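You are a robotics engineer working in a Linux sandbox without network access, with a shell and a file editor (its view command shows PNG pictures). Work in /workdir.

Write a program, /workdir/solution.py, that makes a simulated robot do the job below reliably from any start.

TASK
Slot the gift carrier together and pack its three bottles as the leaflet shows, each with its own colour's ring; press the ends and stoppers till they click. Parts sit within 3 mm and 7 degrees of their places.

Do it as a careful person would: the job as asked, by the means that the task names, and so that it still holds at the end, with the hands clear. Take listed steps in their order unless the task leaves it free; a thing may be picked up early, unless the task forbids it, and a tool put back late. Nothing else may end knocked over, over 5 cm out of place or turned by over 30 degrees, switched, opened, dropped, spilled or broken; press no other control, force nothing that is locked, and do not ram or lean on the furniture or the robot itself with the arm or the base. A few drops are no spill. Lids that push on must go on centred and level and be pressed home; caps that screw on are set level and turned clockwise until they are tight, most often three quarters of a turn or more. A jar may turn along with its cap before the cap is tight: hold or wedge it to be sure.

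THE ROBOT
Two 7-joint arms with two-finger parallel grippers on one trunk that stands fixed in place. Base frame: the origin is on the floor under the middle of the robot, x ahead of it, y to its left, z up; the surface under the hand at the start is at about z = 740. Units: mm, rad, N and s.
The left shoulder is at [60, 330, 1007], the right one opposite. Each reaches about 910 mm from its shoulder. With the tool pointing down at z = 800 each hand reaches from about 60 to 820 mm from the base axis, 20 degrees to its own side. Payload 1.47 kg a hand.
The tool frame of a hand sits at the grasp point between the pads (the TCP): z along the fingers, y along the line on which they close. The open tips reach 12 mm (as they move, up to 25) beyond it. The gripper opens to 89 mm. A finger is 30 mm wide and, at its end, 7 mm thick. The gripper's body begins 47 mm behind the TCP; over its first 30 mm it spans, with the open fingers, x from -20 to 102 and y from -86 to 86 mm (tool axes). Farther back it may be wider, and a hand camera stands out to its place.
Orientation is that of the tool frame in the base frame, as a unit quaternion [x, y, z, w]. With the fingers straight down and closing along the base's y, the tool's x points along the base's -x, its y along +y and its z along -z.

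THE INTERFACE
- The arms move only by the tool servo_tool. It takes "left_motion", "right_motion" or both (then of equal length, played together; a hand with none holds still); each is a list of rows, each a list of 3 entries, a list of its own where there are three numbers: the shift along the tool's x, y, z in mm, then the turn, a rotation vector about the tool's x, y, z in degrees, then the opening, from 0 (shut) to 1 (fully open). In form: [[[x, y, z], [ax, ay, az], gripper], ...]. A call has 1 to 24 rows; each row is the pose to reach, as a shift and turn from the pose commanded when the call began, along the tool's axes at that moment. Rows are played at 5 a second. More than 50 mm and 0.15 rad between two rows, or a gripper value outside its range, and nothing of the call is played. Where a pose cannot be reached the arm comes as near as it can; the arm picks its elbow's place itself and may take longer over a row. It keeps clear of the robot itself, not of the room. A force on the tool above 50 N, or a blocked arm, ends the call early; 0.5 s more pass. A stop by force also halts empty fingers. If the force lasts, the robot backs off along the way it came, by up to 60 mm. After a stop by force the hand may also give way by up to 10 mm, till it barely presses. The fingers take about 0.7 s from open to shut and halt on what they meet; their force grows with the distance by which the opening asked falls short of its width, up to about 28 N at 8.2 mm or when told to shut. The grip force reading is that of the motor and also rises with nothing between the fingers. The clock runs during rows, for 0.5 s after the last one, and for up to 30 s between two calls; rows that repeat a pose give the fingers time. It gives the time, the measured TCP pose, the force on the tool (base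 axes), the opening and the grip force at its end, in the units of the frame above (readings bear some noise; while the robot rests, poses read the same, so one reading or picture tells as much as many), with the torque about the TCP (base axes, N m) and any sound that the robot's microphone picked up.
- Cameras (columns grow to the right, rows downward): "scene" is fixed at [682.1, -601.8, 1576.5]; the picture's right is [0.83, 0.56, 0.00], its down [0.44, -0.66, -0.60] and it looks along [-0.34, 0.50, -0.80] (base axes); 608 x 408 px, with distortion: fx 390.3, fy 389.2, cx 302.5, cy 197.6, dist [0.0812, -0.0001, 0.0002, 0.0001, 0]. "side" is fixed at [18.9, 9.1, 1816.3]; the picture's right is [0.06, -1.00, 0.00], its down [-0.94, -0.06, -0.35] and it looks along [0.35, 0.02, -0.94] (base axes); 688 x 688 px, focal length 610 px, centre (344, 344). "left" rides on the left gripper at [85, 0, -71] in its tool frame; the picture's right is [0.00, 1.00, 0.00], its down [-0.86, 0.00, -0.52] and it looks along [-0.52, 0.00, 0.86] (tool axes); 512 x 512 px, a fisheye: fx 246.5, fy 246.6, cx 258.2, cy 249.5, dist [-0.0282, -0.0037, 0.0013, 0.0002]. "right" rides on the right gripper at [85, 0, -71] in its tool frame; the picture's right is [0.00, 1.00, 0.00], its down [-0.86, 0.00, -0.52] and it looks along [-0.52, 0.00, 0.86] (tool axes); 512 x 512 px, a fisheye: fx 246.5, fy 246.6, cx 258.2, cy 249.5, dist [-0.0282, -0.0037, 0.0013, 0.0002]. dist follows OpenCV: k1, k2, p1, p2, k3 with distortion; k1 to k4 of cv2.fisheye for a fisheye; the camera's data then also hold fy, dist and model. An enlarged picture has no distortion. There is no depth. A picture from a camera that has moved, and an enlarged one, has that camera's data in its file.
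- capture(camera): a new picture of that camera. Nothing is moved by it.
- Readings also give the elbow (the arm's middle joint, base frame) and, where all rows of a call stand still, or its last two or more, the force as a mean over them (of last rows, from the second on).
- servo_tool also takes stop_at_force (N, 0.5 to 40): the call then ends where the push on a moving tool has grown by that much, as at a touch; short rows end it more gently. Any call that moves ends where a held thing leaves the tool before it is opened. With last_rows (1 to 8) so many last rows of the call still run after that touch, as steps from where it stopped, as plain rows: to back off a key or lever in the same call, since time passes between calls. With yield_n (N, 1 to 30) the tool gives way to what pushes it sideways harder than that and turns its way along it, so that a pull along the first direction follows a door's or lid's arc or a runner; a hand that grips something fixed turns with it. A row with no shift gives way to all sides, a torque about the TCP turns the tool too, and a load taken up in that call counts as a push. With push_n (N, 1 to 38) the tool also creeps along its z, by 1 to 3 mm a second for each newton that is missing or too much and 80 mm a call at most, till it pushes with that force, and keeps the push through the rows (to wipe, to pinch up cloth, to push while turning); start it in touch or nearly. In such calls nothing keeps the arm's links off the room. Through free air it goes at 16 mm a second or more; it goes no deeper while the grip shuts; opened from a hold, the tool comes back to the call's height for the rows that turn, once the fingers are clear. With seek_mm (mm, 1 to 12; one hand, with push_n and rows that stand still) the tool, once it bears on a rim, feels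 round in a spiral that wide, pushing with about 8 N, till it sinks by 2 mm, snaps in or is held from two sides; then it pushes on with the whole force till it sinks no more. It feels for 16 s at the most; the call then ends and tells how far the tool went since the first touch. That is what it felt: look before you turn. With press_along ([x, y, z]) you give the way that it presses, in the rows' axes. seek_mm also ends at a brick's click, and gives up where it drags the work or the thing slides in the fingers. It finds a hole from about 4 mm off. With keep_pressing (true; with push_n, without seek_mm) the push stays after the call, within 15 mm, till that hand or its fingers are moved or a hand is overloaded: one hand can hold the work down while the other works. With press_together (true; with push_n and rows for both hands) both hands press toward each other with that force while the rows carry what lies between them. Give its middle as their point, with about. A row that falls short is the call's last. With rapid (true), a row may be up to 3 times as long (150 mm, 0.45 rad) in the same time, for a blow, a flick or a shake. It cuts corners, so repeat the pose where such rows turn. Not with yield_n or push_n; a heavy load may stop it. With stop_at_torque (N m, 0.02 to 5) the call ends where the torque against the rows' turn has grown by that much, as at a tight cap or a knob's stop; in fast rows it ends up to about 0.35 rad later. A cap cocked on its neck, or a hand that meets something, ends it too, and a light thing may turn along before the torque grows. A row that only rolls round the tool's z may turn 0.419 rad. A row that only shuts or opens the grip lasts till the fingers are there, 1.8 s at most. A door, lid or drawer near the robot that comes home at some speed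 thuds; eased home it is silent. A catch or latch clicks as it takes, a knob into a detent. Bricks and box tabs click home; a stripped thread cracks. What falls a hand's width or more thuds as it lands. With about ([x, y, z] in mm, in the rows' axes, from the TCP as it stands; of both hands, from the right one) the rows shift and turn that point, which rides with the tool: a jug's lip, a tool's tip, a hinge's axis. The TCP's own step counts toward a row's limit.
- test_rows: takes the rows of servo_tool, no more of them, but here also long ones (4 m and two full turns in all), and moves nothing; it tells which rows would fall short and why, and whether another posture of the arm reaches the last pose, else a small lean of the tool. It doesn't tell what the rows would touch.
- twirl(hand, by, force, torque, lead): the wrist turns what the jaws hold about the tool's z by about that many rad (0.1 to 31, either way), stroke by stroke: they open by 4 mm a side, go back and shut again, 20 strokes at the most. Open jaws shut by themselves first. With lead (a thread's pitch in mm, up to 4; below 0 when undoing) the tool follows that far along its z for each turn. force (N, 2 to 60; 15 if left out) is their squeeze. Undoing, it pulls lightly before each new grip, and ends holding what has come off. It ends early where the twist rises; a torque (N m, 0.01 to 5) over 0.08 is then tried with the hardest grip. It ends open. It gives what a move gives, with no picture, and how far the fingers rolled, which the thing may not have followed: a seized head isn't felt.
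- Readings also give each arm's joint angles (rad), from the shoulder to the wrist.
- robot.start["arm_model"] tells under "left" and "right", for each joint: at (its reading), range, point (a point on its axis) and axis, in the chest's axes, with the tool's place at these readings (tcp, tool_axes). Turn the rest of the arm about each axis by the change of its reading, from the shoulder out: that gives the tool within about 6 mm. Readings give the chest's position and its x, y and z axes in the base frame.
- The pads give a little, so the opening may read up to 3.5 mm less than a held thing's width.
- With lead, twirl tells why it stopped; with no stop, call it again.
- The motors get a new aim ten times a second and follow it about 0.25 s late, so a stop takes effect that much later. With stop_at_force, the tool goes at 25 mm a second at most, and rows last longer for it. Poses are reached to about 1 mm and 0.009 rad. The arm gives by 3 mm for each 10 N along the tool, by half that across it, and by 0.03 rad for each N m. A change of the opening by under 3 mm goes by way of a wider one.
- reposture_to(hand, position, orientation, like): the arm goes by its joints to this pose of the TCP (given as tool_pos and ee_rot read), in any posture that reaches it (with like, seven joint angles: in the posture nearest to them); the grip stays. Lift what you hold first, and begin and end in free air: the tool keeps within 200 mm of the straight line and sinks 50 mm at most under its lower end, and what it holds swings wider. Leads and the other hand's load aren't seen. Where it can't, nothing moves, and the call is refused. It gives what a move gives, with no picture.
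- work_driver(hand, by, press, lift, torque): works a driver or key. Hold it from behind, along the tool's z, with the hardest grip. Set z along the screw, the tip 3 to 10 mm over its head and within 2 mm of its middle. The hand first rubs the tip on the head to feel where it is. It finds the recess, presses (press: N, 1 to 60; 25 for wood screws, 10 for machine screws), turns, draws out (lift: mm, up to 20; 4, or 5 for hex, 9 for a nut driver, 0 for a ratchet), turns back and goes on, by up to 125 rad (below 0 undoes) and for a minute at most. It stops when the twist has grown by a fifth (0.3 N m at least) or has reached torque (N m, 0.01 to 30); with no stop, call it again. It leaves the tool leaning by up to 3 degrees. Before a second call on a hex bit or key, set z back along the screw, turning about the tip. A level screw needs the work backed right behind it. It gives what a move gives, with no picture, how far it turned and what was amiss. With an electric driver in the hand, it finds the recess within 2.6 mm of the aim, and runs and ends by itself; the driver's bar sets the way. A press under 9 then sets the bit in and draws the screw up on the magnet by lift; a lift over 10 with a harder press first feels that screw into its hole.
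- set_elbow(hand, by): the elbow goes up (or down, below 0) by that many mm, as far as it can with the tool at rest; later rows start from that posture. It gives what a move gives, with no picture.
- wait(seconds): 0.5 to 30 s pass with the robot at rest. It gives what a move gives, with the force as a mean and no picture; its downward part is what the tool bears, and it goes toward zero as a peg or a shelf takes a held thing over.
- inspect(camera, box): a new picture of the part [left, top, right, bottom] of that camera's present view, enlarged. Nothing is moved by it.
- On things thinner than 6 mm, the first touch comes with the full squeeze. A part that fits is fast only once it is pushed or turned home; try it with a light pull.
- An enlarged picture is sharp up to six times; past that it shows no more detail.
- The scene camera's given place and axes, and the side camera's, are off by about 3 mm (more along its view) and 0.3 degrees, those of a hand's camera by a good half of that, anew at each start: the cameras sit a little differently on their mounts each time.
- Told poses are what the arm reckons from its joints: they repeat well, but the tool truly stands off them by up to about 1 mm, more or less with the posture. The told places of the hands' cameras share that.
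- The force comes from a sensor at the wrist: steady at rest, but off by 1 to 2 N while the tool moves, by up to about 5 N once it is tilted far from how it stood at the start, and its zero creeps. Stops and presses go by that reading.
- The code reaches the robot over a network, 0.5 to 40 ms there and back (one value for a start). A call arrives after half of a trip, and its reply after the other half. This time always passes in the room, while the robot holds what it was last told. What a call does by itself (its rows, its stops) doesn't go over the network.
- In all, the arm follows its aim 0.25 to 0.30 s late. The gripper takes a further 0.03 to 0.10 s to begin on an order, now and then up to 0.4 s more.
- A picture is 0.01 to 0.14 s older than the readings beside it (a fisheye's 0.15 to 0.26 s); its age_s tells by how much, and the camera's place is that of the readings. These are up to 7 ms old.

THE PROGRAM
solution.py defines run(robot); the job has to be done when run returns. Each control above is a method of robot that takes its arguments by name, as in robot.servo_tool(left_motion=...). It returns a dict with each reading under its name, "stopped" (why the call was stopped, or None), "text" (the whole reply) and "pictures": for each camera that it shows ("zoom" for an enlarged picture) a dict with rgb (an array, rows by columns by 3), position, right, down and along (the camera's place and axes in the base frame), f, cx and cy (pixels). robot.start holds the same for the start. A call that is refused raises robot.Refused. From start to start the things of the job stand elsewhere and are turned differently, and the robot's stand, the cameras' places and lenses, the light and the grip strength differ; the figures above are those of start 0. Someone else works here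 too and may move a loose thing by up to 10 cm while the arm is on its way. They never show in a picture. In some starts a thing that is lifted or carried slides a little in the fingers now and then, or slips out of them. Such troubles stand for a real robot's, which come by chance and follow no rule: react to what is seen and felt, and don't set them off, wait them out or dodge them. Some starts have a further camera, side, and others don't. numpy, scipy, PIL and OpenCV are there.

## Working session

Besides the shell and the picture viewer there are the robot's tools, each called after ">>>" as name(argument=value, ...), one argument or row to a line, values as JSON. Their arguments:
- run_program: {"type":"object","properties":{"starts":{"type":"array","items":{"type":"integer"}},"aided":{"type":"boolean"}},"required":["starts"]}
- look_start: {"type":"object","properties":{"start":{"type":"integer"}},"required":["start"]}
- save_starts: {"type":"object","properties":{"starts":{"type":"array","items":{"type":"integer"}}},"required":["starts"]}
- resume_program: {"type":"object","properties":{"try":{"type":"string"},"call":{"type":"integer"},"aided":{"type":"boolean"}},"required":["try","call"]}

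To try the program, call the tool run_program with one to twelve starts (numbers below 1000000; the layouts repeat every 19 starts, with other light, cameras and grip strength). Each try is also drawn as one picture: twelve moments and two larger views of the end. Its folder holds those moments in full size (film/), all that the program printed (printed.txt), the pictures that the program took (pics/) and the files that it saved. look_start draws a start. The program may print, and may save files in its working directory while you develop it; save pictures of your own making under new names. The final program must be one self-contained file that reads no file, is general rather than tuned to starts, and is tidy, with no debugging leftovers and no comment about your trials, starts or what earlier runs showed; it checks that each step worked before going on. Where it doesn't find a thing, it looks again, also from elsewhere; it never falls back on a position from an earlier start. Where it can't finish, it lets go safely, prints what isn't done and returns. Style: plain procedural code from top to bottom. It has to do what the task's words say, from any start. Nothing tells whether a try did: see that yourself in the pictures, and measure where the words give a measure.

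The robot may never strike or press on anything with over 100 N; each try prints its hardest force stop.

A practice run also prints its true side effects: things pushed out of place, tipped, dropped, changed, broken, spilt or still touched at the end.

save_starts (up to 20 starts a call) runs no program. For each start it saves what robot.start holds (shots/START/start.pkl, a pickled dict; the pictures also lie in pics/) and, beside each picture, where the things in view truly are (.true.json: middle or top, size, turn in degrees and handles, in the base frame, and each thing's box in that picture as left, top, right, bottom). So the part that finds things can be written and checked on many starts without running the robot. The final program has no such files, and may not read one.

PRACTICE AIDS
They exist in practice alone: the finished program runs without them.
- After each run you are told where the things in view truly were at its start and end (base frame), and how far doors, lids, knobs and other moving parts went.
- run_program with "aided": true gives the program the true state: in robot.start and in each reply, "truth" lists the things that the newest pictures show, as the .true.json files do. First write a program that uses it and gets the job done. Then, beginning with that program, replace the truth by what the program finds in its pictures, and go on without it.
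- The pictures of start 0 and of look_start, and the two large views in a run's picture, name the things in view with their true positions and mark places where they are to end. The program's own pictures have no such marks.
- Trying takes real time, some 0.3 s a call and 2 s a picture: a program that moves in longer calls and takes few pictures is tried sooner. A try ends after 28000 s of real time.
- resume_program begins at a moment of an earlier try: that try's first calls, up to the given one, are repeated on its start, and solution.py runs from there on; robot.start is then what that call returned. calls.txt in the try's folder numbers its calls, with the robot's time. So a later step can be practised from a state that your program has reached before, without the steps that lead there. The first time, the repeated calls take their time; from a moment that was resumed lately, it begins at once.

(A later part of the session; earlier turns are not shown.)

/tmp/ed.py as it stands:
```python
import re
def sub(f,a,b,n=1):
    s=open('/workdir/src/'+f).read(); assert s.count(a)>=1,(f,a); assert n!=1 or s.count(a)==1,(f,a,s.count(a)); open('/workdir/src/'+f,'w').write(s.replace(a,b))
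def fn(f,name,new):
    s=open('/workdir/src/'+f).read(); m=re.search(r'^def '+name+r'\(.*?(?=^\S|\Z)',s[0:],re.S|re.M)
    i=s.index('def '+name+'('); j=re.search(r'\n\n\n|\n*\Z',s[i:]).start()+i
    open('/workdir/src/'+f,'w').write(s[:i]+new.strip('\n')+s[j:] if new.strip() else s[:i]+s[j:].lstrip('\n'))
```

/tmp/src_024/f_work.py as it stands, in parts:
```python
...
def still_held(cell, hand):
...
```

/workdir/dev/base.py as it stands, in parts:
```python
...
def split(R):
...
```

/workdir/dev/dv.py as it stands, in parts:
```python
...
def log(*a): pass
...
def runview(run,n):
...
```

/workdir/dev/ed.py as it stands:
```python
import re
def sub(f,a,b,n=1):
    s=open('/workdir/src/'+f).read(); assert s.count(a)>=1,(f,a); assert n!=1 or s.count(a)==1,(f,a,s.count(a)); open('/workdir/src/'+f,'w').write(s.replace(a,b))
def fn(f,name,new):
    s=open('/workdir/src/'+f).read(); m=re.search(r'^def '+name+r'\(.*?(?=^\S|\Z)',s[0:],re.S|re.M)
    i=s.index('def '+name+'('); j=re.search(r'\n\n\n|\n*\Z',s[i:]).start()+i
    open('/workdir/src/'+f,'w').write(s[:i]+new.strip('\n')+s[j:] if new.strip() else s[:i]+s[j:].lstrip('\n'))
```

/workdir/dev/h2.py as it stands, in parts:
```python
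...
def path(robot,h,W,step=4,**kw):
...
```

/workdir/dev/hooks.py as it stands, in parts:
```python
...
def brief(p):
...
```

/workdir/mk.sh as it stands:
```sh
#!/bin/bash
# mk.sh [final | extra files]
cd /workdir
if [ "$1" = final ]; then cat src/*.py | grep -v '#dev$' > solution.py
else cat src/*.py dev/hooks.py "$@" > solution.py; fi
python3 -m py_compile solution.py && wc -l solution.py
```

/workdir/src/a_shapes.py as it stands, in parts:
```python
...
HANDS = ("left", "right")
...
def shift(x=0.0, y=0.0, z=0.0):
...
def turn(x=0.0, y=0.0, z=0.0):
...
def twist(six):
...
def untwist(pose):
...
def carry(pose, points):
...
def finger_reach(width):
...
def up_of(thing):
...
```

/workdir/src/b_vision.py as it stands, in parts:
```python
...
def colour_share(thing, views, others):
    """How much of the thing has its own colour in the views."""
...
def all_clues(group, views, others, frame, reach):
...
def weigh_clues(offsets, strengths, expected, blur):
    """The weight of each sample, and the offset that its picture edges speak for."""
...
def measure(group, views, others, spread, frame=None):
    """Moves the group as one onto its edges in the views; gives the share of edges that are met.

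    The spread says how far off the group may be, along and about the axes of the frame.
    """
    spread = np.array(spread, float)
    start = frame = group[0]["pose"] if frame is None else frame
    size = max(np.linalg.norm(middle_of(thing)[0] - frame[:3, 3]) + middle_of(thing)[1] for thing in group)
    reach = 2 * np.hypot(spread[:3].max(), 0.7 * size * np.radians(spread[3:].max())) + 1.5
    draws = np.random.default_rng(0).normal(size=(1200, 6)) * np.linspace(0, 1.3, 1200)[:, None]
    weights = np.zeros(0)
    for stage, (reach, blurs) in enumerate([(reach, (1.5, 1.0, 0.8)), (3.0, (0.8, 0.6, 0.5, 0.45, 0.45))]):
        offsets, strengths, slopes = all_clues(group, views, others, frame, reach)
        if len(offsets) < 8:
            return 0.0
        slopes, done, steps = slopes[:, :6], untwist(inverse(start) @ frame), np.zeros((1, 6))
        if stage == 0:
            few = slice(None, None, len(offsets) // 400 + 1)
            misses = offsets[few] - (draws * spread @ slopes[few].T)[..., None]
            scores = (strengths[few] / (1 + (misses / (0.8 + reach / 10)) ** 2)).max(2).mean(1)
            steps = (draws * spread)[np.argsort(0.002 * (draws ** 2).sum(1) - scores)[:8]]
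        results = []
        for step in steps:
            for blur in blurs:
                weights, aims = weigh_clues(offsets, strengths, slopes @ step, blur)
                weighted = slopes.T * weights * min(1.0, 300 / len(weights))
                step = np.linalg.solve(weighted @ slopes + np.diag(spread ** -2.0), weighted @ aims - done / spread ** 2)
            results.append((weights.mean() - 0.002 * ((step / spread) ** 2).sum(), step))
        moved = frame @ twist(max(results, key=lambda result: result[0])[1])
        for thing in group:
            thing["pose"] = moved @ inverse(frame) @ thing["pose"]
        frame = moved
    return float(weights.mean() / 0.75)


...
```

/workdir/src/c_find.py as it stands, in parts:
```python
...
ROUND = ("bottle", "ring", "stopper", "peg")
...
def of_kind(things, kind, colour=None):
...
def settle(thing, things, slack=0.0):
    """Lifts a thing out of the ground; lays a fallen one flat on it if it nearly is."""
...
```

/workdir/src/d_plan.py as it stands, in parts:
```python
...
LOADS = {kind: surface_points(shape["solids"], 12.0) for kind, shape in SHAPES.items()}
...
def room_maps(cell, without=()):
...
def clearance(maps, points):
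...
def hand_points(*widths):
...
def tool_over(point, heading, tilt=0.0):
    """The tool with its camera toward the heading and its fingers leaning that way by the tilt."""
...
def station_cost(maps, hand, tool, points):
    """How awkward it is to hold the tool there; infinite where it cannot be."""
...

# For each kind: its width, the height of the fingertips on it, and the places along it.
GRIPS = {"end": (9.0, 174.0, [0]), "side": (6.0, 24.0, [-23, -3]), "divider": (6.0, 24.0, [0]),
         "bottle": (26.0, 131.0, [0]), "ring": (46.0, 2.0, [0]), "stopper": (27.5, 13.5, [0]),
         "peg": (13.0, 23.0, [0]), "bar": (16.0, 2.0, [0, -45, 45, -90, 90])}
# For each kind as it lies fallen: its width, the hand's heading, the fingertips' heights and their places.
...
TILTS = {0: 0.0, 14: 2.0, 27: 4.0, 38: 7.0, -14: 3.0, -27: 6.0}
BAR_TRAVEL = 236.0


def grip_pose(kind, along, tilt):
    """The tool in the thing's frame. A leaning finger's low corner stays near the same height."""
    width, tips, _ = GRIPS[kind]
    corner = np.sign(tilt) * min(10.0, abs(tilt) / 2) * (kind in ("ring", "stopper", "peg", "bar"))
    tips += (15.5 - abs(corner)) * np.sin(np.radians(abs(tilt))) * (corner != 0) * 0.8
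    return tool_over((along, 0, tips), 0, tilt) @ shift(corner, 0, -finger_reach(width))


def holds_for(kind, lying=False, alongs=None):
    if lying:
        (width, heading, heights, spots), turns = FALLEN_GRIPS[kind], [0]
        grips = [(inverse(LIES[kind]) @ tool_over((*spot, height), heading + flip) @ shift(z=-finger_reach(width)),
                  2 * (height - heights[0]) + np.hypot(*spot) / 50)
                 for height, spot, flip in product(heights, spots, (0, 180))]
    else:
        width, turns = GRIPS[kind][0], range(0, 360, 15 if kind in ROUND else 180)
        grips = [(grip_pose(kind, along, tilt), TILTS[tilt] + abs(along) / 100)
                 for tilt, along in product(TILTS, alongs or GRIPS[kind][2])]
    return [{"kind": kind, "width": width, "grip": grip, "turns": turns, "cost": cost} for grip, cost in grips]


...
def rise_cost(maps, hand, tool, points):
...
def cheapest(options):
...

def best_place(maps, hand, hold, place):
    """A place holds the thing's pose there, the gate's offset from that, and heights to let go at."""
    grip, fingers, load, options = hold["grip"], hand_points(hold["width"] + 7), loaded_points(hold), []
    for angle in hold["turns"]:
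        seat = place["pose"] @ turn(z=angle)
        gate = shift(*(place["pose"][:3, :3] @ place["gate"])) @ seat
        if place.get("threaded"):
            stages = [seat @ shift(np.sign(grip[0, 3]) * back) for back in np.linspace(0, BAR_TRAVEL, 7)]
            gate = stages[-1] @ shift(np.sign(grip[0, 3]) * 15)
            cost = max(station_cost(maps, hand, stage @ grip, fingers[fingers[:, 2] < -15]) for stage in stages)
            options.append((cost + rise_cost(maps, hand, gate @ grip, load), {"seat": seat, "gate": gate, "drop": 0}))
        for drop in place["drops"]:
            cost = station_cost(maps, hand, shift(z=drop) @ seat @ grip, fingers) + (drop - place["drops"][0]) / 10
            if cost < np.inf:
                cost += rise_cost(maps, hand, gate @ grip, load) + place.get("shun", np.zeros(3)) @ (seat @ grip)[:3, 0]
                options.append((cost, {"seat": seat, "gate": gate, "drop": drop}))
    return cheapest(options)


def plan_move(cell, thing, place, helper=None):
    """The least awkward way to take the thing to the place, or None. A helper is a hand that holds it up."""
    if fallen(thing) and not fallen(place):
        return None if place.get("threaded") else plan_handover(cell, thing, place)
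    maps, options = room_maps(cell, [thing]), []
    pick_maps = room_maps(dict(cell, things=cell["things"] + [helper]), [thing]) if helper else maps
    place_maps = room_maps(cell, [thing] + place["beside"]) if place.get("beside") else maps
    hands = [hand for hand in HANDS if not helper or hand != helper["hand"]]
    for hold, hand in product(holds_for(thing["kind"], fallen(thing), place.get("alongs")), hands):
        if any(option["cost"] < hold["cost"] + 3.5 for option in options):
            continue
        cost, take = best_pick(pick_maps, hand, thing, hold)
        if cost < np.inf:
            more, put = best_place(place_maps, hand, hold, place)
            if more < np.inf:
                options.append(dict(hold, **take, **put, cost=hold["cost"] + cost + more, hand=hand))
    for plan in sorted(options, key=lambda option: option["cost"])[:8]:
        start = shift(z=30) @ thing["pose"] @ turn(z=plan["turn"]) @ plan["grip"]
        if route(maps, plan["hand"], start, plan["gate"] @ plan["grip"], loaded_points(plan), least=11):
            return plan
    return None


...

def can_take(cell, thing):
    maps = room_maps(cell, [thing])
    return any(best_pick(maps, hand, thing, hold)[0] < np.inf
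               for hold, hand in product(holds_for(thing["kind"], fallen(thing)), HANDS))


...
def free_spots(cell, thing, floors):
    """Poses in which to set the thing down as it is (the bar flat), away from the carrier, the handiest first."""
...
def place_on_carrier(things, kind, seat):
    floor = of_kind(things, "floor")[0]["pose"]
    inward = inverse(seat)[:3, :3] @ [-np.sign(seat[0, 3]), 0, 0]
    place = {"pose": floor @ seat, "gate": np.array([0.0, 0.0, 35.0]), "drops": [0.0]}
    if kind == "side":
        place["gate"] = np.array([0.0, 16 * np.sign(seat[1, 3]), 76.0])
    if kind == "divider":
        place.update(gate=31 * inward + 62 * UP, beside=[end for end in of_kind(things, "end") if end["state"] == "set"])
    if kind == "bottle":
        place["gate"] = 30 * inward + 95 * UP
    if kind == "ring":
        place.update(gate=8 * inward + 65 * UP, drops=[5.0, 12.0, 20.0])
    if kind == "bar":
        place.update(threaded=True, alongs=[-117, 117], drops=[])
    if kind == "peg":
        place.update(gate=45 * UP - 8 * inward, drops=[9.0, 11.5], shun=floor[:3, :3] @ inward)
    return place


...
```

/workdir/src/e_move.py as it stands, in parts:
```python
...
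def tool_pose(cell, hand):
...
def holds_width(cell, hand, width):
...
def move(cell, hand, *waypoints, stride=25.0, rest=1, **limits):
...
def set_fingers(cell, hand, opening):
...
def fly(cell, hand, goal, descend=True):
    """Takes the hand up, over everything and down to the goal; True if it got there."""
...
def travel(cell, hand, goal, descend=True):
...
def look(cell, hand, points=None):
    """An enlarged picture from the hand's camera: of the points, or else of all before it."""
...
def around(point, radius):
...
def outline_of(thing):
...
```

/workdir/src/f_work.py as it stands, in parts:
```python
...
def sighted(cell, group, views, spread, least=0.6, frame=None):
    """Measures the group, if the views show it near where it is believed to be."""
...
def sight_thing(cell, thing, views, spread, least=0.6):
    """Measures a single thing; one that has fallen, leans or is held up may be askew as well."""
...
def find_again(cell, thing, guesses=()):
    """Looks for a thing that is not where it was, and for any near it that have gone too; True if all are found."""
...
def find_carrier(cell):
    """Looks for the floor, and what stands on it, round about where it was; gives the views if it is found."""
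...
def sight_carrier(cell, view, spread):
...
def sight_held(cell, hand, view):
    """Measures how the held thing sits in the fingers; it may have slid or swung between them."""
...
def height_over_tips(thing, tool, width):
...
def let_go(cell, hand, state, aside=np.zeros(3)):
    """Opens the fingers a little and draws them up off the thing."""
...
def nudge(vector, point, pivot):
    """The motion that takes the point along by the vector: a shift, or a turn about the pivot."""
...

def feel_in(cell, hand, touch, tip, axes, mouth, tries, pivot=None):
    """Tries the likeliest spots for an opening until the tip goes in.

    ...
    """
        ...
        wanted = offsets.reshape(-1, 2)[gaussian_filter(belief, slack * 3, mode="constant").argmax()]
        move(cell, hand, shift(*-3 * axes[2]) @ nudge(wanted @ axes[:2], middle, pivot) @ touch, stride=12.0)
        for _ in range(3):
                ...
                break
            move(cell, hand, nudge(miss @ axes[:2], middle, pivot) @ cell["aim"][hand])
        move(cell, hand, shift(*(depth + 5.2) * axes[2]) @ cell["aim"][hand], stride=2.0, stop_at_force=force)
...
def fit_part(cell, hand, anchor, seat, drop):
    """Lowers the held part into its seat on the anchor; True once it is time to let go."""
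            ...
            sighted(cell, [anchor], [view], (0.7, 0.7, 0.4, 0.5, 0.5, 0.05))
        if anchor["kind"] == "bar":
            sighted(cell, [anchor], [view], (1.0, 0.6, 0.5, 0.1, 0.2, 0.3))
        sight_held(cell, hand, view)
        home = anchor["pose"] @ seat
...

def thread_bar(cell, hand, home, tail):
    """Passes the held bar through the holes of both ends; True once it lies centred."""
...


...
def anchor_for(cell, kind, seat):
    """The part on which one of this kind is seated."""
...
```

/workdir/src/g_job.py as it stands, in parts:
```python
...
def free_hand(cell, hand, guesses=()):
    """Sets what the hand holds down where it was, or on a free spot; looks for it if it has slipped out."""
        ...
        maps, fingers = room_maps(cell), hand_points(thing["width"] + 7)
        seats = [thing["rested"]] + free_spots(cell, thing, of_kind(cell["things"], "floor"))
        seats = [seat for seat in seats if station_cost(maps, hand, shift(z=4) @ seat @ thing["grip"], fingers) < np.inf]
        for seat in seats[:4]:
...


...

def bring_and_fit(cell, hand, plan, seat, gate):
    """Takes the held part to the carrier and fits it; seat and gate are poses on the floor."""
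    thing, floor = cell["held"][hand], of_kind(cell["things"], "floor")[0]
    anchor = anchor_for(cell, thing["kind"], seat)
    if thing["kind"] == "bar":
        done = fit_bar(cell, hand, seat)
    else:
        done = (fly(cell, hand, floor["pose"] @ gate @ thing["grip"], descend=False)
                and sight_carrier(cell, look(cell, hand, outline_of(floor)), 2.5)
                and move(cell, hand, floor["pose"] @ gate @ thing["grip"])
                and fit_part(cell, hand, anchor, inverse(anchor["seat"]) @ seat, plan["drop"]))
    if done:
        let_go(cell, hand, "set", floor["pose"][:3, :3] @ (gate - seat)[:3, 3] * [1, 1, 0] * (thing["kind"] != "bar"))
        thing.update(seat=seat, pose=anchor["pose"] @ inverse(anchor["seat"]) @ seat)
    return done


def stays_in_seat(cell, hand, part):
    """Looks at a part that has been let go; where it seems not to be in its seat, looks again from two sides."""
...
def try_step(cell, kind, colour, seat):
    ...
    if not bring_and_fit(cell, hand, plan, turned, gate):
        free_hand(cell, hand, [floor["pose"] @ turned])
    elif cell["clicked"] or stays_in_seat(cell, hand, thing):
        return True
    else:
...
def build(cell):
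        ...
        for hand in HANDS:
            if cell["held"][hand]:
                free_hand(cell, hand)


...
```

```bash
cd /workdir && cat > dev/t22.py <<'E'
import sys; sys.path.insert(0,'/workdir/dev')
from dv import *
def lengthwise(thing, view, others):
    offsets, strengths, slopes = all_clues([thing], [view], others, thing["pose"], 3.0)
    if len(offsets)==0: return 0,0,0
    weights, _ = weigh_clues(offsets, strengths, np.zeros(len(offsets)), 0.7)
    telling = slopes[:,0]**2
    return weights.mean()/.75, weights@telling/(telling.sum()+1e-9)/.75, telling.sum()
for d in sorted(glob.glob('runs/030_*')+glob.glob('runs/028_*')):
    if not os.path.exists(d+'/log.txt'): continue
    L=open(d+'/log.txt').read().split('\n'); k=[i for i,l in enumerate(L) if l.startswith('STEP dark bar')]
    if not k: continue
    S=[l for l in L[k[0]:] if 'see v' in l and ' bar 1' in l][:2]
    n=int(S[1].split()[1][1:]); v=runview(d[5:],n); T=v['things']; b=of_kind(T,'bar')[0]
    o=[]
    for dx in (0,-47,-20,-8,8,20,47):
        c=dict(b,pose=b['pose']@shift(dx)); O=[t for t in T if t is not b]+[c]
        if dx: measure([c],[v],O,(1.2,1.2,1,.1,.3,.6))
        o.append('%.2f/%.2f/%.0f'%lengthwise(c,v,O))
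    print(d[5:],S[1].split()[5],*o)
E
python3 dev/t22.py
```

```text
028_start2 1.04 1.04/1.04/7 0.61/0.20/5 0.73/0.23/6 0.84/0.42/7 0.87/0.43/8 0.81/0.34/8 0.66/0.25/10
028_start39 0.99 1.01/1.02/10 0.37/0.12/7 0.59/0.25/9 0.74/0.50/10 0.77/0.46/11 0.65/0.34/12 0.49/0.02/14
028_start41 1.01 1.03/1.03/7 0.59/0.16/5 0.69/0.07/6 0.79/0.23/7 0.83/0.31/8 0.77/0.17/8 0.66/0.23/10
028_start46 0.67 0.77/0.68/10 0.61/0.34/7 0.67/0.33/9 0.71/0.53/9 0.74/0.55/11 0.64/0.36/11 0.51/0.15/14
028_start48 0.97 1.00/0.98/10 0.55/0.03/14 0.71/0.33/11 0.79/0.46/11 0.78/0.50/9 0.68/0.26/9 0.53/0.13/7
028_start49 0.96 1.00/0.96/10 0.65/0.12/5 0.68/0.21/9 0.79/0.47/9 0.84/0.67/11 0.78/0.54/12 0.62/0.14/14
028_start50 1.00 1.02/1.02/10 0.54/0.05/14 0.68/0.25/12 0.78/0.48/11 0.80/0.55/10 0.67/0.29/9 0.53/0.19/7
028_start53 1.02 1.02/0.97/7 0.62/0.68/5 0.67/0.05/6 0.77/0.22/7 0.84/0.35/8 0.80/0.30/8 0.63/0.15/10
030_start100 1.02 1.04/1.05/7 0.69/0.24/10 0.82/0.29/8 0.88/0.45/8 0.83/0.34/7 0.70/0.10/6 0.58/0.06/5
030_start101 1.01 1.03/1.04/7 0.55/0.06/5 0.68/0.10/6 0.77/0.20/7 0.83/0.34/8 0.75/0.12/8 0.58/0.09/10
030_start102 1.05 1.05/1.04/7 0.64/0.33/5 0.74/0.17/6 0.83/0.35/7 0.88/0.40/8 0.86/0.44/8 0.72/0.36/10
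030_start45 0.60 0.54/0.17/7 0.38/0.05/5 0.44/0.06/6 0.50/0.11/7 0.55/0.09/8 0.68/0.31/8 0.64/0.29/10
030_start46 0.67 0.25/0.25/7 1.05/1.04/5 0.83/0.15/6 0.80/0.17/7 0.76/0.16/8 0.72/0.18/8 0.48/0.10/10
030_start47 0.98 1.06/1.03/14 0.60/0.09/10 0.74/0.29/14 0.82/0.34/14 0.79/0.33/14 0.73/0.42/13 0.54/0.30/11
030_start48 0.98 1.00/0.98/10 0.55/0.04/14 0.70/0.28/11 0.82/0.49/11 0.79/0.53/9 0.69/0.26/9 0.53/0.16/7
030_start53 1.01 1.00/0.97/7 0.65/0.66/5 0.66/0.05/6 0.77/0.23/7 0.84/0.39/8 0.80/0.32/8 0.63/0.13/10
```

```bash
cd /workdir && for d in 030_start45 028_start46; do grep -v '^    \. [^!]*$' runs/$d/log.txt | grep -A9 -m1 'STEP dark bar' | cut -c1-220; done
```

```text
STEP dark bar [0. 0.] right tilt 0 at [-117.    0.    2.] turn 0 open 32.0 drop 0 cost 5.2 1283
   see v131 bar 1 met 0.64 share 0.65 (454.9,19.1,739.7,71.9) [-0.1  1.4 -0.1 -0.  -0.  -0.1] err [ -9.1 -28.9  -0.3]
   see v132 bar 1 met 0.60 share 0.57 (455.0,19.6,739.4,71.9) [ 0.5 -0.  -0.2  0.  -0.  -0. ] err [ -9.  -28.4  -0.6]
   see v134 peg 1 met 0.55 share 0.88 (440.5,110.8,740.5) [ 0.  -1.3  0.7 -0.   0.  -0. ] err [ 0.5  0.8 -0. ]
  find dark bar ['3.84', '3.13F', '2.68F', '2.65F'] ['(464.1,45.5,755.1,72.2,L2.6)']
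FOUND bar ['(464.1,45.5,755.1,72.2,L2.6)err [ 0.4 -2.5 15.1]'] truth [([464.0, 48.0, 746.0], 72.0, 0)]
STEP dark bar [0. 0.] right tilt 0 at [-117.    0.    2.] turn 0 open 32.0 drop 0 cost 5.2 1326
   see v135 bar 1 met 0.73 share 0.93 (463.7,46.0,754.3,71.9,L2.6) [ 0.3  0.5 -0.8  0.  -0.1 -0.3] err [-0.  -2.  14.3]
   see v136 bar 1 met 0.63 share 0.90 (463.6,45.9,752.9,71.8,L2.6) [-0.1 -0.  -1.5  0.  -0.2 -0.1] err [-0.1 -2.2 12.9]
   see v138 peg 1 met 0.63 share 0.96 (441.2,110.8,740.8) [-0.4 -0.5  0.3  0.  -0.   0. ] err [1.2 0.8 0.3]
STEP dark bar [0. 0.] left tilt 0 at [117.   0.   2.] turn 0 open 32.0 drop 0 cost 6.1 871
   see v97 bar 1 met 0.66 share 0.63 (335.0,369.3,742.2,87.3,L0.6) [ 0.2 -5.1 -0.2  0.   0.  -0.1] err [1.  0.3 0.2] tilt 90
   see v98 bar 1 met 0.67 share 0.62 (335.1,369.3,741.7,87.4,L0.6) [ 0.  -0.1 -0.5  0.   0.   0. ] err [ 1.1  0.3 -0.3] tilt 90
  find dark bar ['3.26F', '3.22F', '3.18F', '2.78'] ['(338.0,369.8,749.3,-93.2,L79.7)']
FOUND bar ['(338.0,369.8,749.3,-93.2,L79.7)err [-2.9  0.1  2.4] tilt 90'] truth [([335.0, 370.0, 748.0], -93.0, 90)]
STEP dark bar [0. 0.] right tilt 14 at [124.   0.   5.] turn 0 open 32.0 drop 0 cost 15.1 HELPER left tilt 0 at [-100.   -2.    6.] turn 0 open 28.0 drop None cost 6.4 shown [ 390.    0. 1025.] 906
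   see v101 bar 1 met 0.98 share 0.59 (339.6,369.0,747.7,-93.1,L81.5) [ 0.8 -1.3 -1.9  1.8 -0.   0.9] err [-1.3 -0.7  0.6] tilt 90
   see v102 bar 1 met 0.98 share 0.80 (339.7,369.1,747.3,-93.1,L82.0) [-0.1 -0.3 -0.1  0.5 -0.   0.1] err [-1.2 -0.6  0.2] tilt 90
   see v104 bar 1 met 0.99 share 1.00 (489.9,-22.2,1020.3,0.0,L0.6) [-0.6 -0.2  0.3 -0.  -0.6  0.2] err [-0.1 -0.2  0.3] tilt 1
   see v105 bar 1 met 1.00 share 1.00 (489.9,-22.2,1020.4,0.0,L0.6) [-0.  -0.   0.1 -0.1  0.   0. ] err [-0.1  0.8  0.4] tilt 1
```

```bash
cd /workdir && cp -r src dev/keep/src_030 && cat dev/t16.py && python3 - <<'E'
import sys; sys.path.insert(0,'dev')
from ed import *
sub('b_vision.py','''        slopes, done, steps = slopes[:, :6], untwist(inverse(start) @ frame), np.zeros((1, 6))
''','''        slopes, done, steps = slopes[:, :6], untwist(inverse(start) @ frame), np.zeros((1, 6))
        lengthwise = slopes[:, :3] @ frame[:3, :3].T @ group[0]["pose"][:3, 0]
        telling = 1 + 12 * lengthwise ** 2 * (group[0]["kind"] == "bar")
''')
sub('b_vision.py','''            results.append((weights.mean() - 0.002''','''            results.append((np.average(weights, weights=telling) - 0.002''')
sub('b_vision.py','''    return float(weights.mean() / 0.75)''','''    return float(np.average(weights, weights=telling) / 0.75)''')
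sub('b_vision.py','''    The spread says how far off the group may be, along and about the axes of the frame.
''','''    The spread says how far off the group may be, along and about the axes of the frame.
    Of the bar's edges, the few that tell its place lengthwise count the most.
''')
E
cat > dev/t23.py <<'E'
"""last view alone, for each grasp's second look"""
import sys; sys.path.insert(0,'/workdir/dev')
from dv import *
R={}
for d in sorted(glob.glob('runs/030_*')+glob.glob('runs/028_*')):
    if not os.path.exists(d+'/log.txt'): continue
    L=open(d+'/log.txt').read().split('\n')
    for k in [i for i,l in enumerate(L) if l.startswith('STEP')]:
        S=[l for l in L[k:k+25] if 'see v' in l][:2]
        if len(S)<2: continue
        a,b=[s.split() for s in S]
        if a[2]!=b[2] or int(b[1][1:])!=int(a[1][1:])+1 or float(b[5])<.45 or b[2]=='floor': continue
        v=runview(d[5:],int(b[1][1:])); T=v['things']; xy=[float(x) for x in b[8].strip('()').split(',')[:2]]
        t=min(of_kind(T,b[2]),key=lambda t:np.linalg.norm(t['pose'][:2,3]-xy))
        m=measure([t],[v],T,(.3,.3,.3,.1,.1,.1)); R.setdefault(b[2],[]).append((round(m,2),float(b[5]),round(colour_share(t,[v],T),2),d[5:]))
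for k in R: print(k,len(R[k]),sorted(R[k])[:(9 if k=='bar' else 3)],'share',min(r[2] for r in R[k]))
E
python3 dev/t23.py
```

```text
import sys; sys.path.insert(0,'/workdir/dev')
from t14 import *
def at(t): return f"{middle_of(t)[0].round()} lean {np.degrees(np.arccos(t['pose'][2,2])):.0f} yup {t['pose'][2,1]:.2f}"
dv.at=at; dv.log=print
C={(r[:3]+':'+r.split('start')[1],i):(r,f) for r,i,f in cases()}; ims=[]
for a in sys.argv[1:]:
    s,i=a.rsplit(':',1); r,f=C[s,int(i)]; V=load(r,f); t0=time.time(); k=f['kind']
    T=find_kind(V,k,f['colour'],f['area'],f['things'],f['count'],True); print(a,f"{time.time()-t0:.1f}s",[(np.round(u['centre']).tolist(),u['tilt']) for u in f['truth']])
    for t in T:
        o=overlay(V[0],[t],f['things']); c=np.clip((project(V[0],middle_of(t)[0][None])[0]*2).astype(int),150,874); ims.append(o[c[1]-150:c[1]+150,c[0]-150:c[0]+150])
cv2.imwrite('v/a.png',np.hstack(ims)[:,:,::-1])
end 36 [(0.94, 0.88, 0.99, '030_start101'), (0.97, 0.96, 0.96, '028_start53'), (0.98, 0.92, 0.96, '030_start105')] share 0.95
side 38 [(0.93, 0.98, 0.63, '028_start50'), (0.96, 0.94, 0.78, '030_start45'), (0.97, 0.95, 1.0, '030_start100')] share 0.63
divider 46 [(0.83, 0.85, 0.64, '028_start45'), (0.83, 0.86, 0.62, '028_start45'), (0.93, 0.94, 0.88, '028_start45')] share 0.62
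bottle 58 [(0.91, 0.82, 0.95, '028_start49'), (0.91, 0.83, 0.95, '028_start48'), (0.91, 0.84, 0.94, '030_start53')] share 0.75
ring 66 [(0.81, 0.77, 1.0, '030_start105'), (0.81, 0.82, 1.0, '030_start101'), (0.83, 0.8, 1.0, '028_start48')] share 1.0
stopper 53 [(0.05, 0.47, 0.0, '028_start39'), (0.1, 0.52, 0.07, '028_start2'), (0.84, 0.84, 0.79, '030_start45')] share 0.0
bar 23 [(0.18, 0.67, 0.94, '030_start46'), (0.29, 0.6, 0.47, '030_start45'), (0.36, 0.63, 0.88, '030_start45'), (0.62, 0.67, 0.61, '028_start46'), (0.97, 0.98, 0.78, '030_start48'), (0.97, 0.98, 0.79, '028_start46'), (0.98, 0.96, 0.93, '028_start49'), (0.98, 0.97, 0.75, '028_start48'), (0.99, 1.01, 0.6, '030_start53')] share 0.47
peg 30 [(0.87, 0.86, 0.36, '030_start48'), (0.87, 0.86, 0.88, '030_start46'), (0.88, 0.87, 0.29, '030_start47')] share 0.16
```

```bash
cd /workdir && python3 - <<'E'
import sys; sys.path.insert(0,'dev')
from ed import *
# ---- plan
sub('d_plan.py','''# For each kind: its width, the height of the fingertips on it, and the places along it.
GRIPS = {"end": (9.0, 174.0, [0]), "side": (6.0, 24.0, [-23, -3]), "divider": (6.0, 24.0, [0]),
         "bottle": (26.0, 131.0, [0]), "ring": (46.0, 2.0, [0]), "stopper": (27.5, 13.5, [0]),
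         "peg": (13.0, 23.0, [0]), "bar": (16.0, 2.0, [0, -45, 45, -90, 90])}''',
'''# For each kind: its width, the heights of the fingertips on it, and the places along it.
GRIPS = {"end": (9.0, [174.0], [0]), "side": (6.0, [24.0], [-23, -3]), "divider": (6.0, [24.0], [0]),
         "bottle": (26.0, [131.0], [0]), "ring": (46.0, [2.0, 7.5], [0]), "stopper": (27.5, [13.5], [0]),
         "peg": (13.0, [23.0], [0]), "bar": (16.0, [2.0, 7.0], [0, -45, 45, -90, 90])}''')
sub('d_plan.py','''BAR_TRAVEL = 236.0
''','''# How far the bar's middle sticks out when its tip is clear of the carrier, and when the grip is changed.
BAR_CLEAR, BAR_HALFWAY = 234.0, 124.0
''')
fn('d_plan.py','grip_pose','''
def grip_pose(kind, tips, along, tilt):
    """The tool in the thing's frame. A leaning finger's low corner stays near the same height."""
    corner = np.sign(tilt) * min(10.0, abs(tilt) / 2) * (kind in ("ring", "stopper", "peg", "bar"))
    tips += (15.5 - abs(corner)) * np.sin(np.radians(abs(tilt))) * (corner != 0) * 0.8
    return tool_over((along, 0, tips), 0, tilt) @ shift(corner, 0, -finger_reach(GRIPS[kind][0]))
''')
sub('d_plan.py','''        width, turns = GRIPS[kind][0], range(0, 360, 15 if kind in ROUND else 180)
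        grips = [(grip_pose(kind, along, tilt), TILTS[tilt] + abs(along) / 100)
                 for tilt, along in product(TILTS, alongs or GRIPS[kind][2])]''',
'''        (width, heights, usual), turns = GRIPS[kind], range(0, 360, 15 if kind in ROUND else 180)
        grips = [(grip_pose(kind, height, along, tilt), 1.5 * (height - heights[0]) + TILTS[tilt] + abs(along) / 100)
                 for height, tilt, along in product(heights, TILTS, alongs or usual)]''')
sub('d_plan.py','''        if place.get("threaded"):
            stages = [seat @ shift(np.sign(grip[0, 3]) * back) for back in np.linspace(0, BAR_TRAVEL, 7)]
            gate = stages[-1] @ shift(np.sign(grip[0, 3]) * 15)
            cost = max(station_cost(maps, hand, stage @ grip, fingers[fingers[:, 2] < -15]) for stage in stages)
            options.append((cost + rise_cost(maps, hand, gate @ grip, load), {"seat": seat, "gate": gate, "drop": 0}))
''','''        for tail in place.get("tails", []):
            gate = seat @ shift(BAR_CLEAR * tail)
            cost = sliding_cost(maps, hand, seat, BAR_CLEAR * tail, BAR_HALFWAY * tail, grip, fingers)
            if cost < np.inf and clearance(maps, carry(gate, LOADS["bar"])) >= 6:
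                options.append((cost + rise_cost(maps, hand, gate @ grip, load), {"seat": seat, "gate": gate}))
''')
sub('d_plan.py','''def best_place(maps''','''def sliding_cost(maps, hand, home, start, stop, grip, fingers):
    """How awkward it is to slide the bar along through the ends, between two distances from its home."""
    return max(station_cost(maps, hand, home @ shift(out) @ grip, fingers) for out in np.linspace(start, stop, 5))


def best_place(maps''')
sub('d_plan.py','''return None if place.get("threaded") else plan_handover''','''return None if "tails" in place else plan_handover''')
sub('d_plan.py','''place.update(threaded=True, alongs=[-117, 117], drops=[])''','''place.update(tails=[1, -1], alongs=[0, -30, 30], drops=[])''')
sub('d_plan.py','''def can_take(cell''','''def sticks_out(bar, home):
    return carry(inverse(home) @ bar["pose"], (0, 0, 6))[0]


def plan_regrip(cell, bar, home):
    """The best hold on the bar as it is in an end's hole, for sliding it half-way or from there home; or None."""
    maps, out, options = room_maps(cell, [bar]), sticks_out(bar, home), []
    outside = abs(out) > BAR_HALFWAY + 4
    alongs = [0, 30 * np.sign(out)] if outside else [-70, -62, -54, 54, 62, 70]
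    for hand, hold, angle in product(HANDS, holds_for("bar", alongs=alongs), (0, 180)):
        grip = turn(z=angle) @ hold["grip"]
        blind = 2.0 * (grip[0, 0] * grip[0, 3] < 0)
        cost = hold["cost"] + blind + station_cost(maps, hand, bar["pose"] @ grip, hand_points(30.0, 16.0))
        if cost < cheapest(options)[0]:
            cost += sliding_cost(maps, hand, home, out, BAR_HALFWAY * np.sign(out) * outside, grip, hand_points(23.0))
        if cost < cheapest(options)[0]:
            options.append((cost, dict(hold, grip=grip, turn=0, opening=30.0, hand=hand)))
    return cheapest(options)[1]


def can_take(cell''')
# ---- work
fn('f_work.py','grasp','''
def shut_on(cell, thing, plan, above):
    """Lowers the open fingers round the thing and shuts them; True if it is between them, else they go up again."""
    hand, width, pose = plan["hand"], plan["width"], thing["pose"] @ turn(z=plan["turn"])
    goal = pose @ plan["grip"]
    if move(cell, hand, above @ goal, goal, stride=8.0, stop_at_force=7):
        set_fingers(cell, hand, 0.0)
        if holds_width(cell, hand, width):
            slack = untwist(inverse(goal) @ tool_pose(cell, hand)) * [1, 0, 1, 0, 1, 0]
            cell["held"][hand] = thing
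            thing.update(state="held", width=width, grip=plan["grip"] @ twist(slack), rested=pose)
            return True
    set_fingers(cell, hand, plan["opening"])
    move(cell, hand, above @ goal)
    return False


def grasp(cell, thing, plan):
    """Looks at the thing twice on the way down and shuts the fingers on it; True if it is between them."""
    hand, width, hold = plan["hand"], plan["width"], turn(z=plan["turn"]) @ plan["grip"]
    above = shift(*up_of(thing) * (height_over_tips(thing, thing["pose"] @ hold, width) + 16))
    cell["opening"][hand] = plan["opening"]
    if not travel(cell, hand, above @ thing["pose"] @ hold, descend=False):
        return False
    views, there, long = [], True, thing["kind"] == "bar"
    for radius, spread in ((100, 2.5), (35 if thing["kind"] in ROUND else 60, 1.2)):
        if there and (not views or move(cell, hand, above @ thing["pose"] @ hold, rest=2)):
            spot = carry(thing["pose"] @ hold, (0, 0, finger_reach(width)))
            ends = [spot + above[:3, 3], [*spot[:2], outline_of(thing)[:, 2].min()]]
            views.append(look(cell, hand, outline_of(thing) if long else np.r_[around(spot, radius), ends]))
            there = sight_thing(cell, thing, views, spread)
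    if there and len(views) == 2 and measure([dict(thing)], views[1:], [], [0.3] * 3 + [0.1] * 3) > 0.45 + 0.3 * long:
        settle(thing, cell["things"], 0.5)
        if shut_on(cell, thing, plan, above):
            return True
    if thing["state"] == "loose":
        find_again(cell, thing)
    return False
''')
sub('f_work.py','''measure([dict(thing)], views[1:], [], [0.3] * 3 + [0.1] * 3) > 0.45 + 0.3 * long:''','''measure([thing], views[1:], cell["things"], [0.1] * 6) > 0.45 + 0.3 * long:''')
fn('f_work.py','nudge','')
sub('f_work.py','''def feel_in(cell, hand, touch, tip, axes, mouth, tries, pivot=None):''','''def feel_in(cell, hand, touch, tip, axes, mouth, tries):''')
sub('f_work.py','''shift(*-3 * axes[2]) @ nudge(wanted @ axes[:2], middle, pivot) @ touch''','''shift(*np.r_[wanted, -3] @ axes) @ touch''')
sub('f_work.py','''nudge(miss @ axes[:2], middle, pivot) @ cell''','''shift(*miss @ axes[:2]) @ cell''')
sub('f_work.py','''        if anchor["kind"] == "bar":
            sighted(cell, [anchor], [view], (1.0, 0.6, 0.5, 0.1, 0.2, 0.3))
''','''        if anchor["kind"] == "bar" and not sighted(cell, [anchor], [view], (1.0, 0.6, 0.5, 0.1, 0.2, 0.3), 0.5):
            break
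''')
fn('f_work.py','thread_bar','')
fn('f_work.py','fit_bar','')
s=open('src/f_work.py').read().rstrip('\n')
s+='''


# ---------------------------------------------------------------- threading the bar
# Held by its middle, the bar goes half-way through the near end and is left to wedge in the hole.
# Then it is taken between the ends, close to its tip, and goes through the far end.

def tipping(home, out, share=1.0):
    """How a bar that sticks out that far turns about the near hole when it is let go."""
    hole = home @ shift(94.5 * np.sign(out), 0, 6)
    angle = np.interp(abs(out), [30, 31, 70, 92, 97], [0, -4, -5, -6.5, 8])
    return hole @ turn(y=share * angle * np.sign(out)) @ inverse(hole)


def feel_for_hole(cell, hand, home, out):
    """Feels the held bar into the hole whose rim its tip meets when it sticks out that far."""
    grip, tail = cell["held"][hand]["grip"], np.sign(out)
    axes = np.array([home[:3, 1], home[:3, 2], -tail * home[:3, 0]])
    tip = carry(inverse(grip), (-120 * tail, 0, 6))
    return feel_in(cell, hand, home @ shift(out) @ grip, tip, axes, (1.8, 0.7, 3.5, 4.5), 8)


def slide_bar(cell, hand, home, out):
    """Slides the held bar along till it sticks out that far; True if it does."""
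    bar = cell["held"][hand]
    for _ in range(3):
        to_go = out - sticks_out(bar, home)
        if abs(to_go) > 0.3 and still_held(cell, hand):
            move(cell, hand, shift(*to_go * home[:3, 0]) @ cell["aim"][hand], stride=5.0, stop_at_force=4.5)
    return abs(out - sticks_out(bar, home)) < 2 and still_held(cell, hand)


def start_bar(cell, hand, seat, tail):
    """Looks at the carrier and the held bar, and feels its tip into the near end; True once it is in."""
    bar, floor = cell["held"][hand], of_kind(cell["things"], "floor")[0]
    for _ in range(3):
        if not fly(cell, hand, floor["pose"] @ seat @ shift(90 * tail, 0, 50) @ bar["grip"]):
            break
        view = look(cell, hand)
        if not sight_carrier(cell, view, 2.5):
            break
        sight_held(cell, hand, view)
        home = floor["pose"] @ seat
        if not fly(cell, hand, home @ shift(BAR_CLEAR * tail) @ bar["grip"]):
            break
        sight_held(cell, hand, look(cell, hand))
        if still_held(cell, hand) and feel_for_hole(cell, hand, home, 219 * tail):
            return True
        if not slide_bar(cell, hand, home, BAR_CLEAR * tail):
            break
    return False


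def advance_bar(cell, hand, home):
    """Slides the held bar half-way in, or from there on till it is centred, and lets go of it."""
    bar = cell["held"][hand]
    out = sticks_out(bar, home)
    tail, through = np.sign(out), abs(out) < 25
    if 25 <= abs(out) <= BAR_HALFWAY + 4:
        through = slide_bar(cell, hand, home, 35 * tail) and feel_for_hole(cell, hand, home, 30 * tail)
    slide_bar(cell, hand, home, 0.0 if through else BAR_HALFWAY * tail)
    out = sticks_out(bar, home)
    log('   bar out', round(out, 1), through)  #dev
    if still_held(cell, hand):
        move(cell, hand, tipping(home, out, 0.75) @ cell["aim"][hand], stop_at_force=5)
    let_go(cell, hand, "set")
    bar["pose"] = tipping(home, out) @ home @ shift(out)


def sight_threaded(cell, bar, seat, views):
    """Measures the bar as it is in one hole or both."""
    out = sticks_out(bar, of_kind(cell["things"], "floor")[0]["pose"] @ seat)
    spread = (3.0, 0.3, 0.3, 0.2, 0.5, 2.0) if abs(out) > 30 else (1.5, 0.3, 0.2, 0.1, 0.05, 0.1)
    return views and sighted(cell, [bar], views, spread, 0.6, bar["pose"] @ shift(94.5 * np.sign(out) - out, 0, 6))


def fit_bar(cell, hand, seat, tail):
    """Threads the held bar through both ends; True once it has been let go and is seen to lie centred."""
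    bar, floor, above = cell["held"][hand], of_kind(cell["things"], "floor")[0], shift(z=42)
    if not start_bar(cell, hand, seat, tail):
        return False
    bar["seat"] = seat
    for patience in np.linspace(0.6, 2.0, 7):
        if cell["held"][hand]:
            advance_bar(cell, hand, floor["pose"] @ seat)
        plan = plan_regrip(cell, bar, floor["pose"] @ seat)
        if not plan:
            break
        log('  REGRIP', brief(plan))  #dev
        hand, cell["opening"][plan["hand"]] = plan["hand"], plan["opening"]
        if not travel(cell, hand, above @ bar["pose"] @ plan["grip"]):
            continue
        view = look(cell, hand)
        if not (sight_carrier(cell, view, 1.0) and sight_threaded(cell, bar, seat, [view])):
            if sight_threaded(cell, bar, seat, find_carrier(cell)):
                continue
            find_again(cell, bar)
            break
        home = floor["pose"] @ seat
        out = sticks_out(bar, home)
        log('   bar seen out', round(out, 2))  #dev
        if abs(out) < patience:
            return True
        if shut_on(cell, bar, plan, above):
            move(cell, hand, inverse(tipping(home, out)) @ cell["aim"][hand], stop_at_force=6)
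    if cell["held"][hand]:
        advance_bar(cell, hand, floor["pose"] @ seat)
    return False
'''
open('src/f_work.py','w').write(s+'\n\n')
# ---- job
sub('g_job.py','''        seats = [thing["rested"]] + free_spots(cell, thing, of_kind(cell["things"], "floor"))
''','''        seats = free_spots(cell, thing, of_kind(cell["things"], "floor"))
        seats.insert(3 * (thing["kind"] == "bar"), thing["rested"])
''')
fn('g_job.py','bring_and_fit','''
def bring_and_fit(cell, hand, plan, seat, gate):
    """Takes the held part to the carrier, fits it and lets go; seat and gate are poses on the floor."""
    thing, floor = cell["held"][hand], of_kind(cell["things"], "floor")[0]
    anchor = anchor_for(cell, thing["kind"], seat)
    if thing["kind"] == "bar":
        return fit_bar(cell, hand, seat, np.sign((inverse(seat) @ gate)[0, 3]))
    done = (fly(cell, hand, floor["pose"] @ gate @ thing["grip"], descend=False)
            and sight_carrier(cell, look(cell, hand, outline_of(floor)), 2.5)
            and move(cell, hand, floor["pose"] @ gate @ thing["grip"])
            and fit_part(cell, hand, anchor, inverse(anchor["seat"]) @ seat, plan["drop"]))
    if done:
        let_go(cell, hand, "set", floor["pose"][:3, :3] @ (gate - seat)[:3, 3] * [1, 1, 0])
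        thing.update(seat=seat, pose=anchor["pose"] @ inverse(anchor["seat"]) @ seat)
    return done
''')
sub('g_job.py','''        free_hand(cell, hand, [floor["pose"] @ turned])
    elif cell["clicked"] or stays_in_seat(cell, hand, thing):''','''        if cell["held"][hand]:
            free_hand(cell, hand, [floor["pose"] @ turned])
    elif cell["clicked"] or kind == "bar" or stays_in_seat(cell, hand, thing):''')
E
cat > dev/x4.py <<'E'
# ends, bar and pegs only
_carrier_steps = carrier_steps
def carrier_steps(): return [s for s in _carrier_steps() if s[0] in ('end', 'bar', 'peg')]
E
./mk.sh dev/x4.py; grep -n "def anchor_for" -B3 -A8 src/f_work.py; (python3 dev/t11.py 0 1 2 3 4 5 6 7 8 9 > v/t11a.txt 2>&1 &) ; timeout 560 python3 dev/t11.py 10 11 12 13 14 15 16 17 18 > v/t11b.txt 2>&1; cat v/t11a.txt v/t11b.txt | cut -c1-200
```

```text
2213 solution.py
312-    return False
313-
314-
315:def anchor_for(cell, kind, seat):
316-    """The part on which one of this kind is seated."""
317-    parts = of_kind(built_parts(cell), {"ring": "bottle", "stopper": "bottle", "peg": "bar"}.get(kind, "floor"))
318-    return min(parts, key=lambda part: abs(part["seat"][0, 3] - seat[0, 3]))
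319-
320-
321-# ---------------------------------------------------------------- threading the bar
322-# Held by its middle, the bar goes half-way through the near end and is left to wedge in the hole.
323-# Then it is taken between the ends, close to its tip, and goes through the far end.
   ASIDE bar [365.  64. 756.] [588.69 -89.91 740.  ] left tilt 0 at [-90.   0.   2.] turn 180 open 32.0 drop 0.0 cost 6.0
layout 0 left 0 11
   ASIDE bar [504. 174. 756.] [ 476.9  -402.22  740.  ] right tilt 0 at [-90.   0.   2.] turn 0 open 32.0 drop 0.0 cost 6.3
layout 1 left 0 16
   STEP yellow ring [0. 0.] right tilt 0 at [0. 0. 8.] turn 120 open 62.0 drop 5.0 cost 15.2 39
layout 2 left 0 15
   ASIDE bar [575. 164. 756.] [ 532.35 -429.02  740.  ] right tilt 0 at [-90.   0.   2.] turn 180 open 32.0 drop 0.0 cost 6.7
   STEP green peg [-106.6    0. ] left tilt 38 at [ 8.  0. 32.] turn 150 open 29.0 drop 11.5 cost 16.2 64
layout 3 left 0 21
layout 4 left 0 11
layout 5 left 0 13
   SNAG bar [516. -52. 740.]
   STEP dark stopper [-62.4   0. ] right tilt 38 at [ 8.  0. 22.] turn 0 open 43.5 drop 0.0 cost 16.4 106
   ASIDE bar [516. -52. 740.] [540.04 389.56 740.  ] left tilt 0 at [90.  0.  2.] turn 180 open 24.0 drop 0.0 cost 9.8
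layout 6 left 0 20
   ASIDE bar [608.  77. 756.] [575.24 487.97 740.  ] left tilt 0 at [0. 0. 2.] turn 0 open 32.0 drop 0.0 cost 5.3
   SNAG side [472. 317. 746.]
   ASIDE bottle [518. -14. 740.] [ 561.32 -255.98  746.  ] right tilt 0 at [  0.   0. 131.] turn 285 open 42.0 drop 0.0 cost 4.0
   SNAG side [472. 317. 746.]
   SNAG bar [267.  71. 740.]
   STEP blue ring [-62.4   0. ] right tilt 0 at [0. 0. 8.] turn 90 open 62.0 drop 20.0 cost 16.2 9
   ASIDE bar [267.  71. 740.] [486.47 -65.38 740.  ] right tilt 0 at [-90.   0.   2.] turn 180 open 32.0 drop 0.0 cost 6.6
layout 10 left 0 12
layout 11 left 0 11
layout 12 left 0 10
   SNAG bar [448. 438. 740.]
   PUSH bar [84.99  1.48  0.  ]
   ASIDE bar [533. 439. 740.] [462.09 -57.35 740.  ] left tilt 0 at [90.  0.  2.] turn 180 open 32.0 drop 0.0 cost 5.7
layout 13 left 0 11
layout 14 left 0 18
   STEP yellow ring [0. 0.] left tilt 27 at [9. 0. 9.] turn 0 open 62.0 drop 5.0 cost 14.1 70
layout 15 left 0 10
layout 16 left 0 9
   SNAG bar [527. 488. 740.]
   PUSH bar [115.   0.   0.]
   ASIDE bar [642. 488. 740.] [540.54 182.33 740.  ] left tilt 0 at [90.  0.  2.] turn 180 open 32.0 drop 0.0 cost 7.3
layout 17 left 0 20
   ASIDE bar [561. 105. 756.] [ 523.55 -423.87  740.  ] right tilt 0 at [-45.   0.   2.] turn 180 open 32.0 drop 0.0 cost 6.1
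   STEP blue ring [-62.4   0. ] right tilt 14 at [ 7.  0. 11.] turn 0 open 54.0 drop 5.0 cost 24.3 119
   STEP dark stopper [-62.4   0. ] left tilt -14 at [-7.  0. 17.] turn 15 open 43.5 drop 0.0 cost 14.0 123
layout 18 left 0 23
```

```bash
cd /workdir && tail -8 v/t11a.txt | cut -c1-200; sed -i 's/1.5 \* (height - heights\[0\]) + TILTS/3 * (height - heights[0]) + TILTS/' src/d_plan.py && ./mk.sh dev/x4.py
```

```text
   STEP dark stopper [-62.4   0. ] right tilt 38 at [ 8.  0. 22.] turn 0 open 43.5 drop 0.0 cost 16.4 106
   ASIDE bar [516. -52. 740.] [540.04 389.56 740.  ] left tilt 0 at [90.  0.  2.] turn 180 open 24.0 drop 0.0 cost 9.8
layout 6 left 0 20
   ASIDE bar [608.  77. 756.] [575.24 487.97 740.  ] left tilt 0 at [0. 0. 2.] turn 0 open 32.0 drop 0.0 cost 5.3
   SNAG side [472. 317. 746.]
   ASIDE bottle [518. -14. 740.] [ 561.32 -255.98  746.  ] right tilt 0 at [  0.   0. 131.] turn 285 open 42.0 drop 0.0 cost 4.0
   SNAG side [472. 317. 746.]
   PUSH floor [-55.   0.   0.]
2213 solution.py
```

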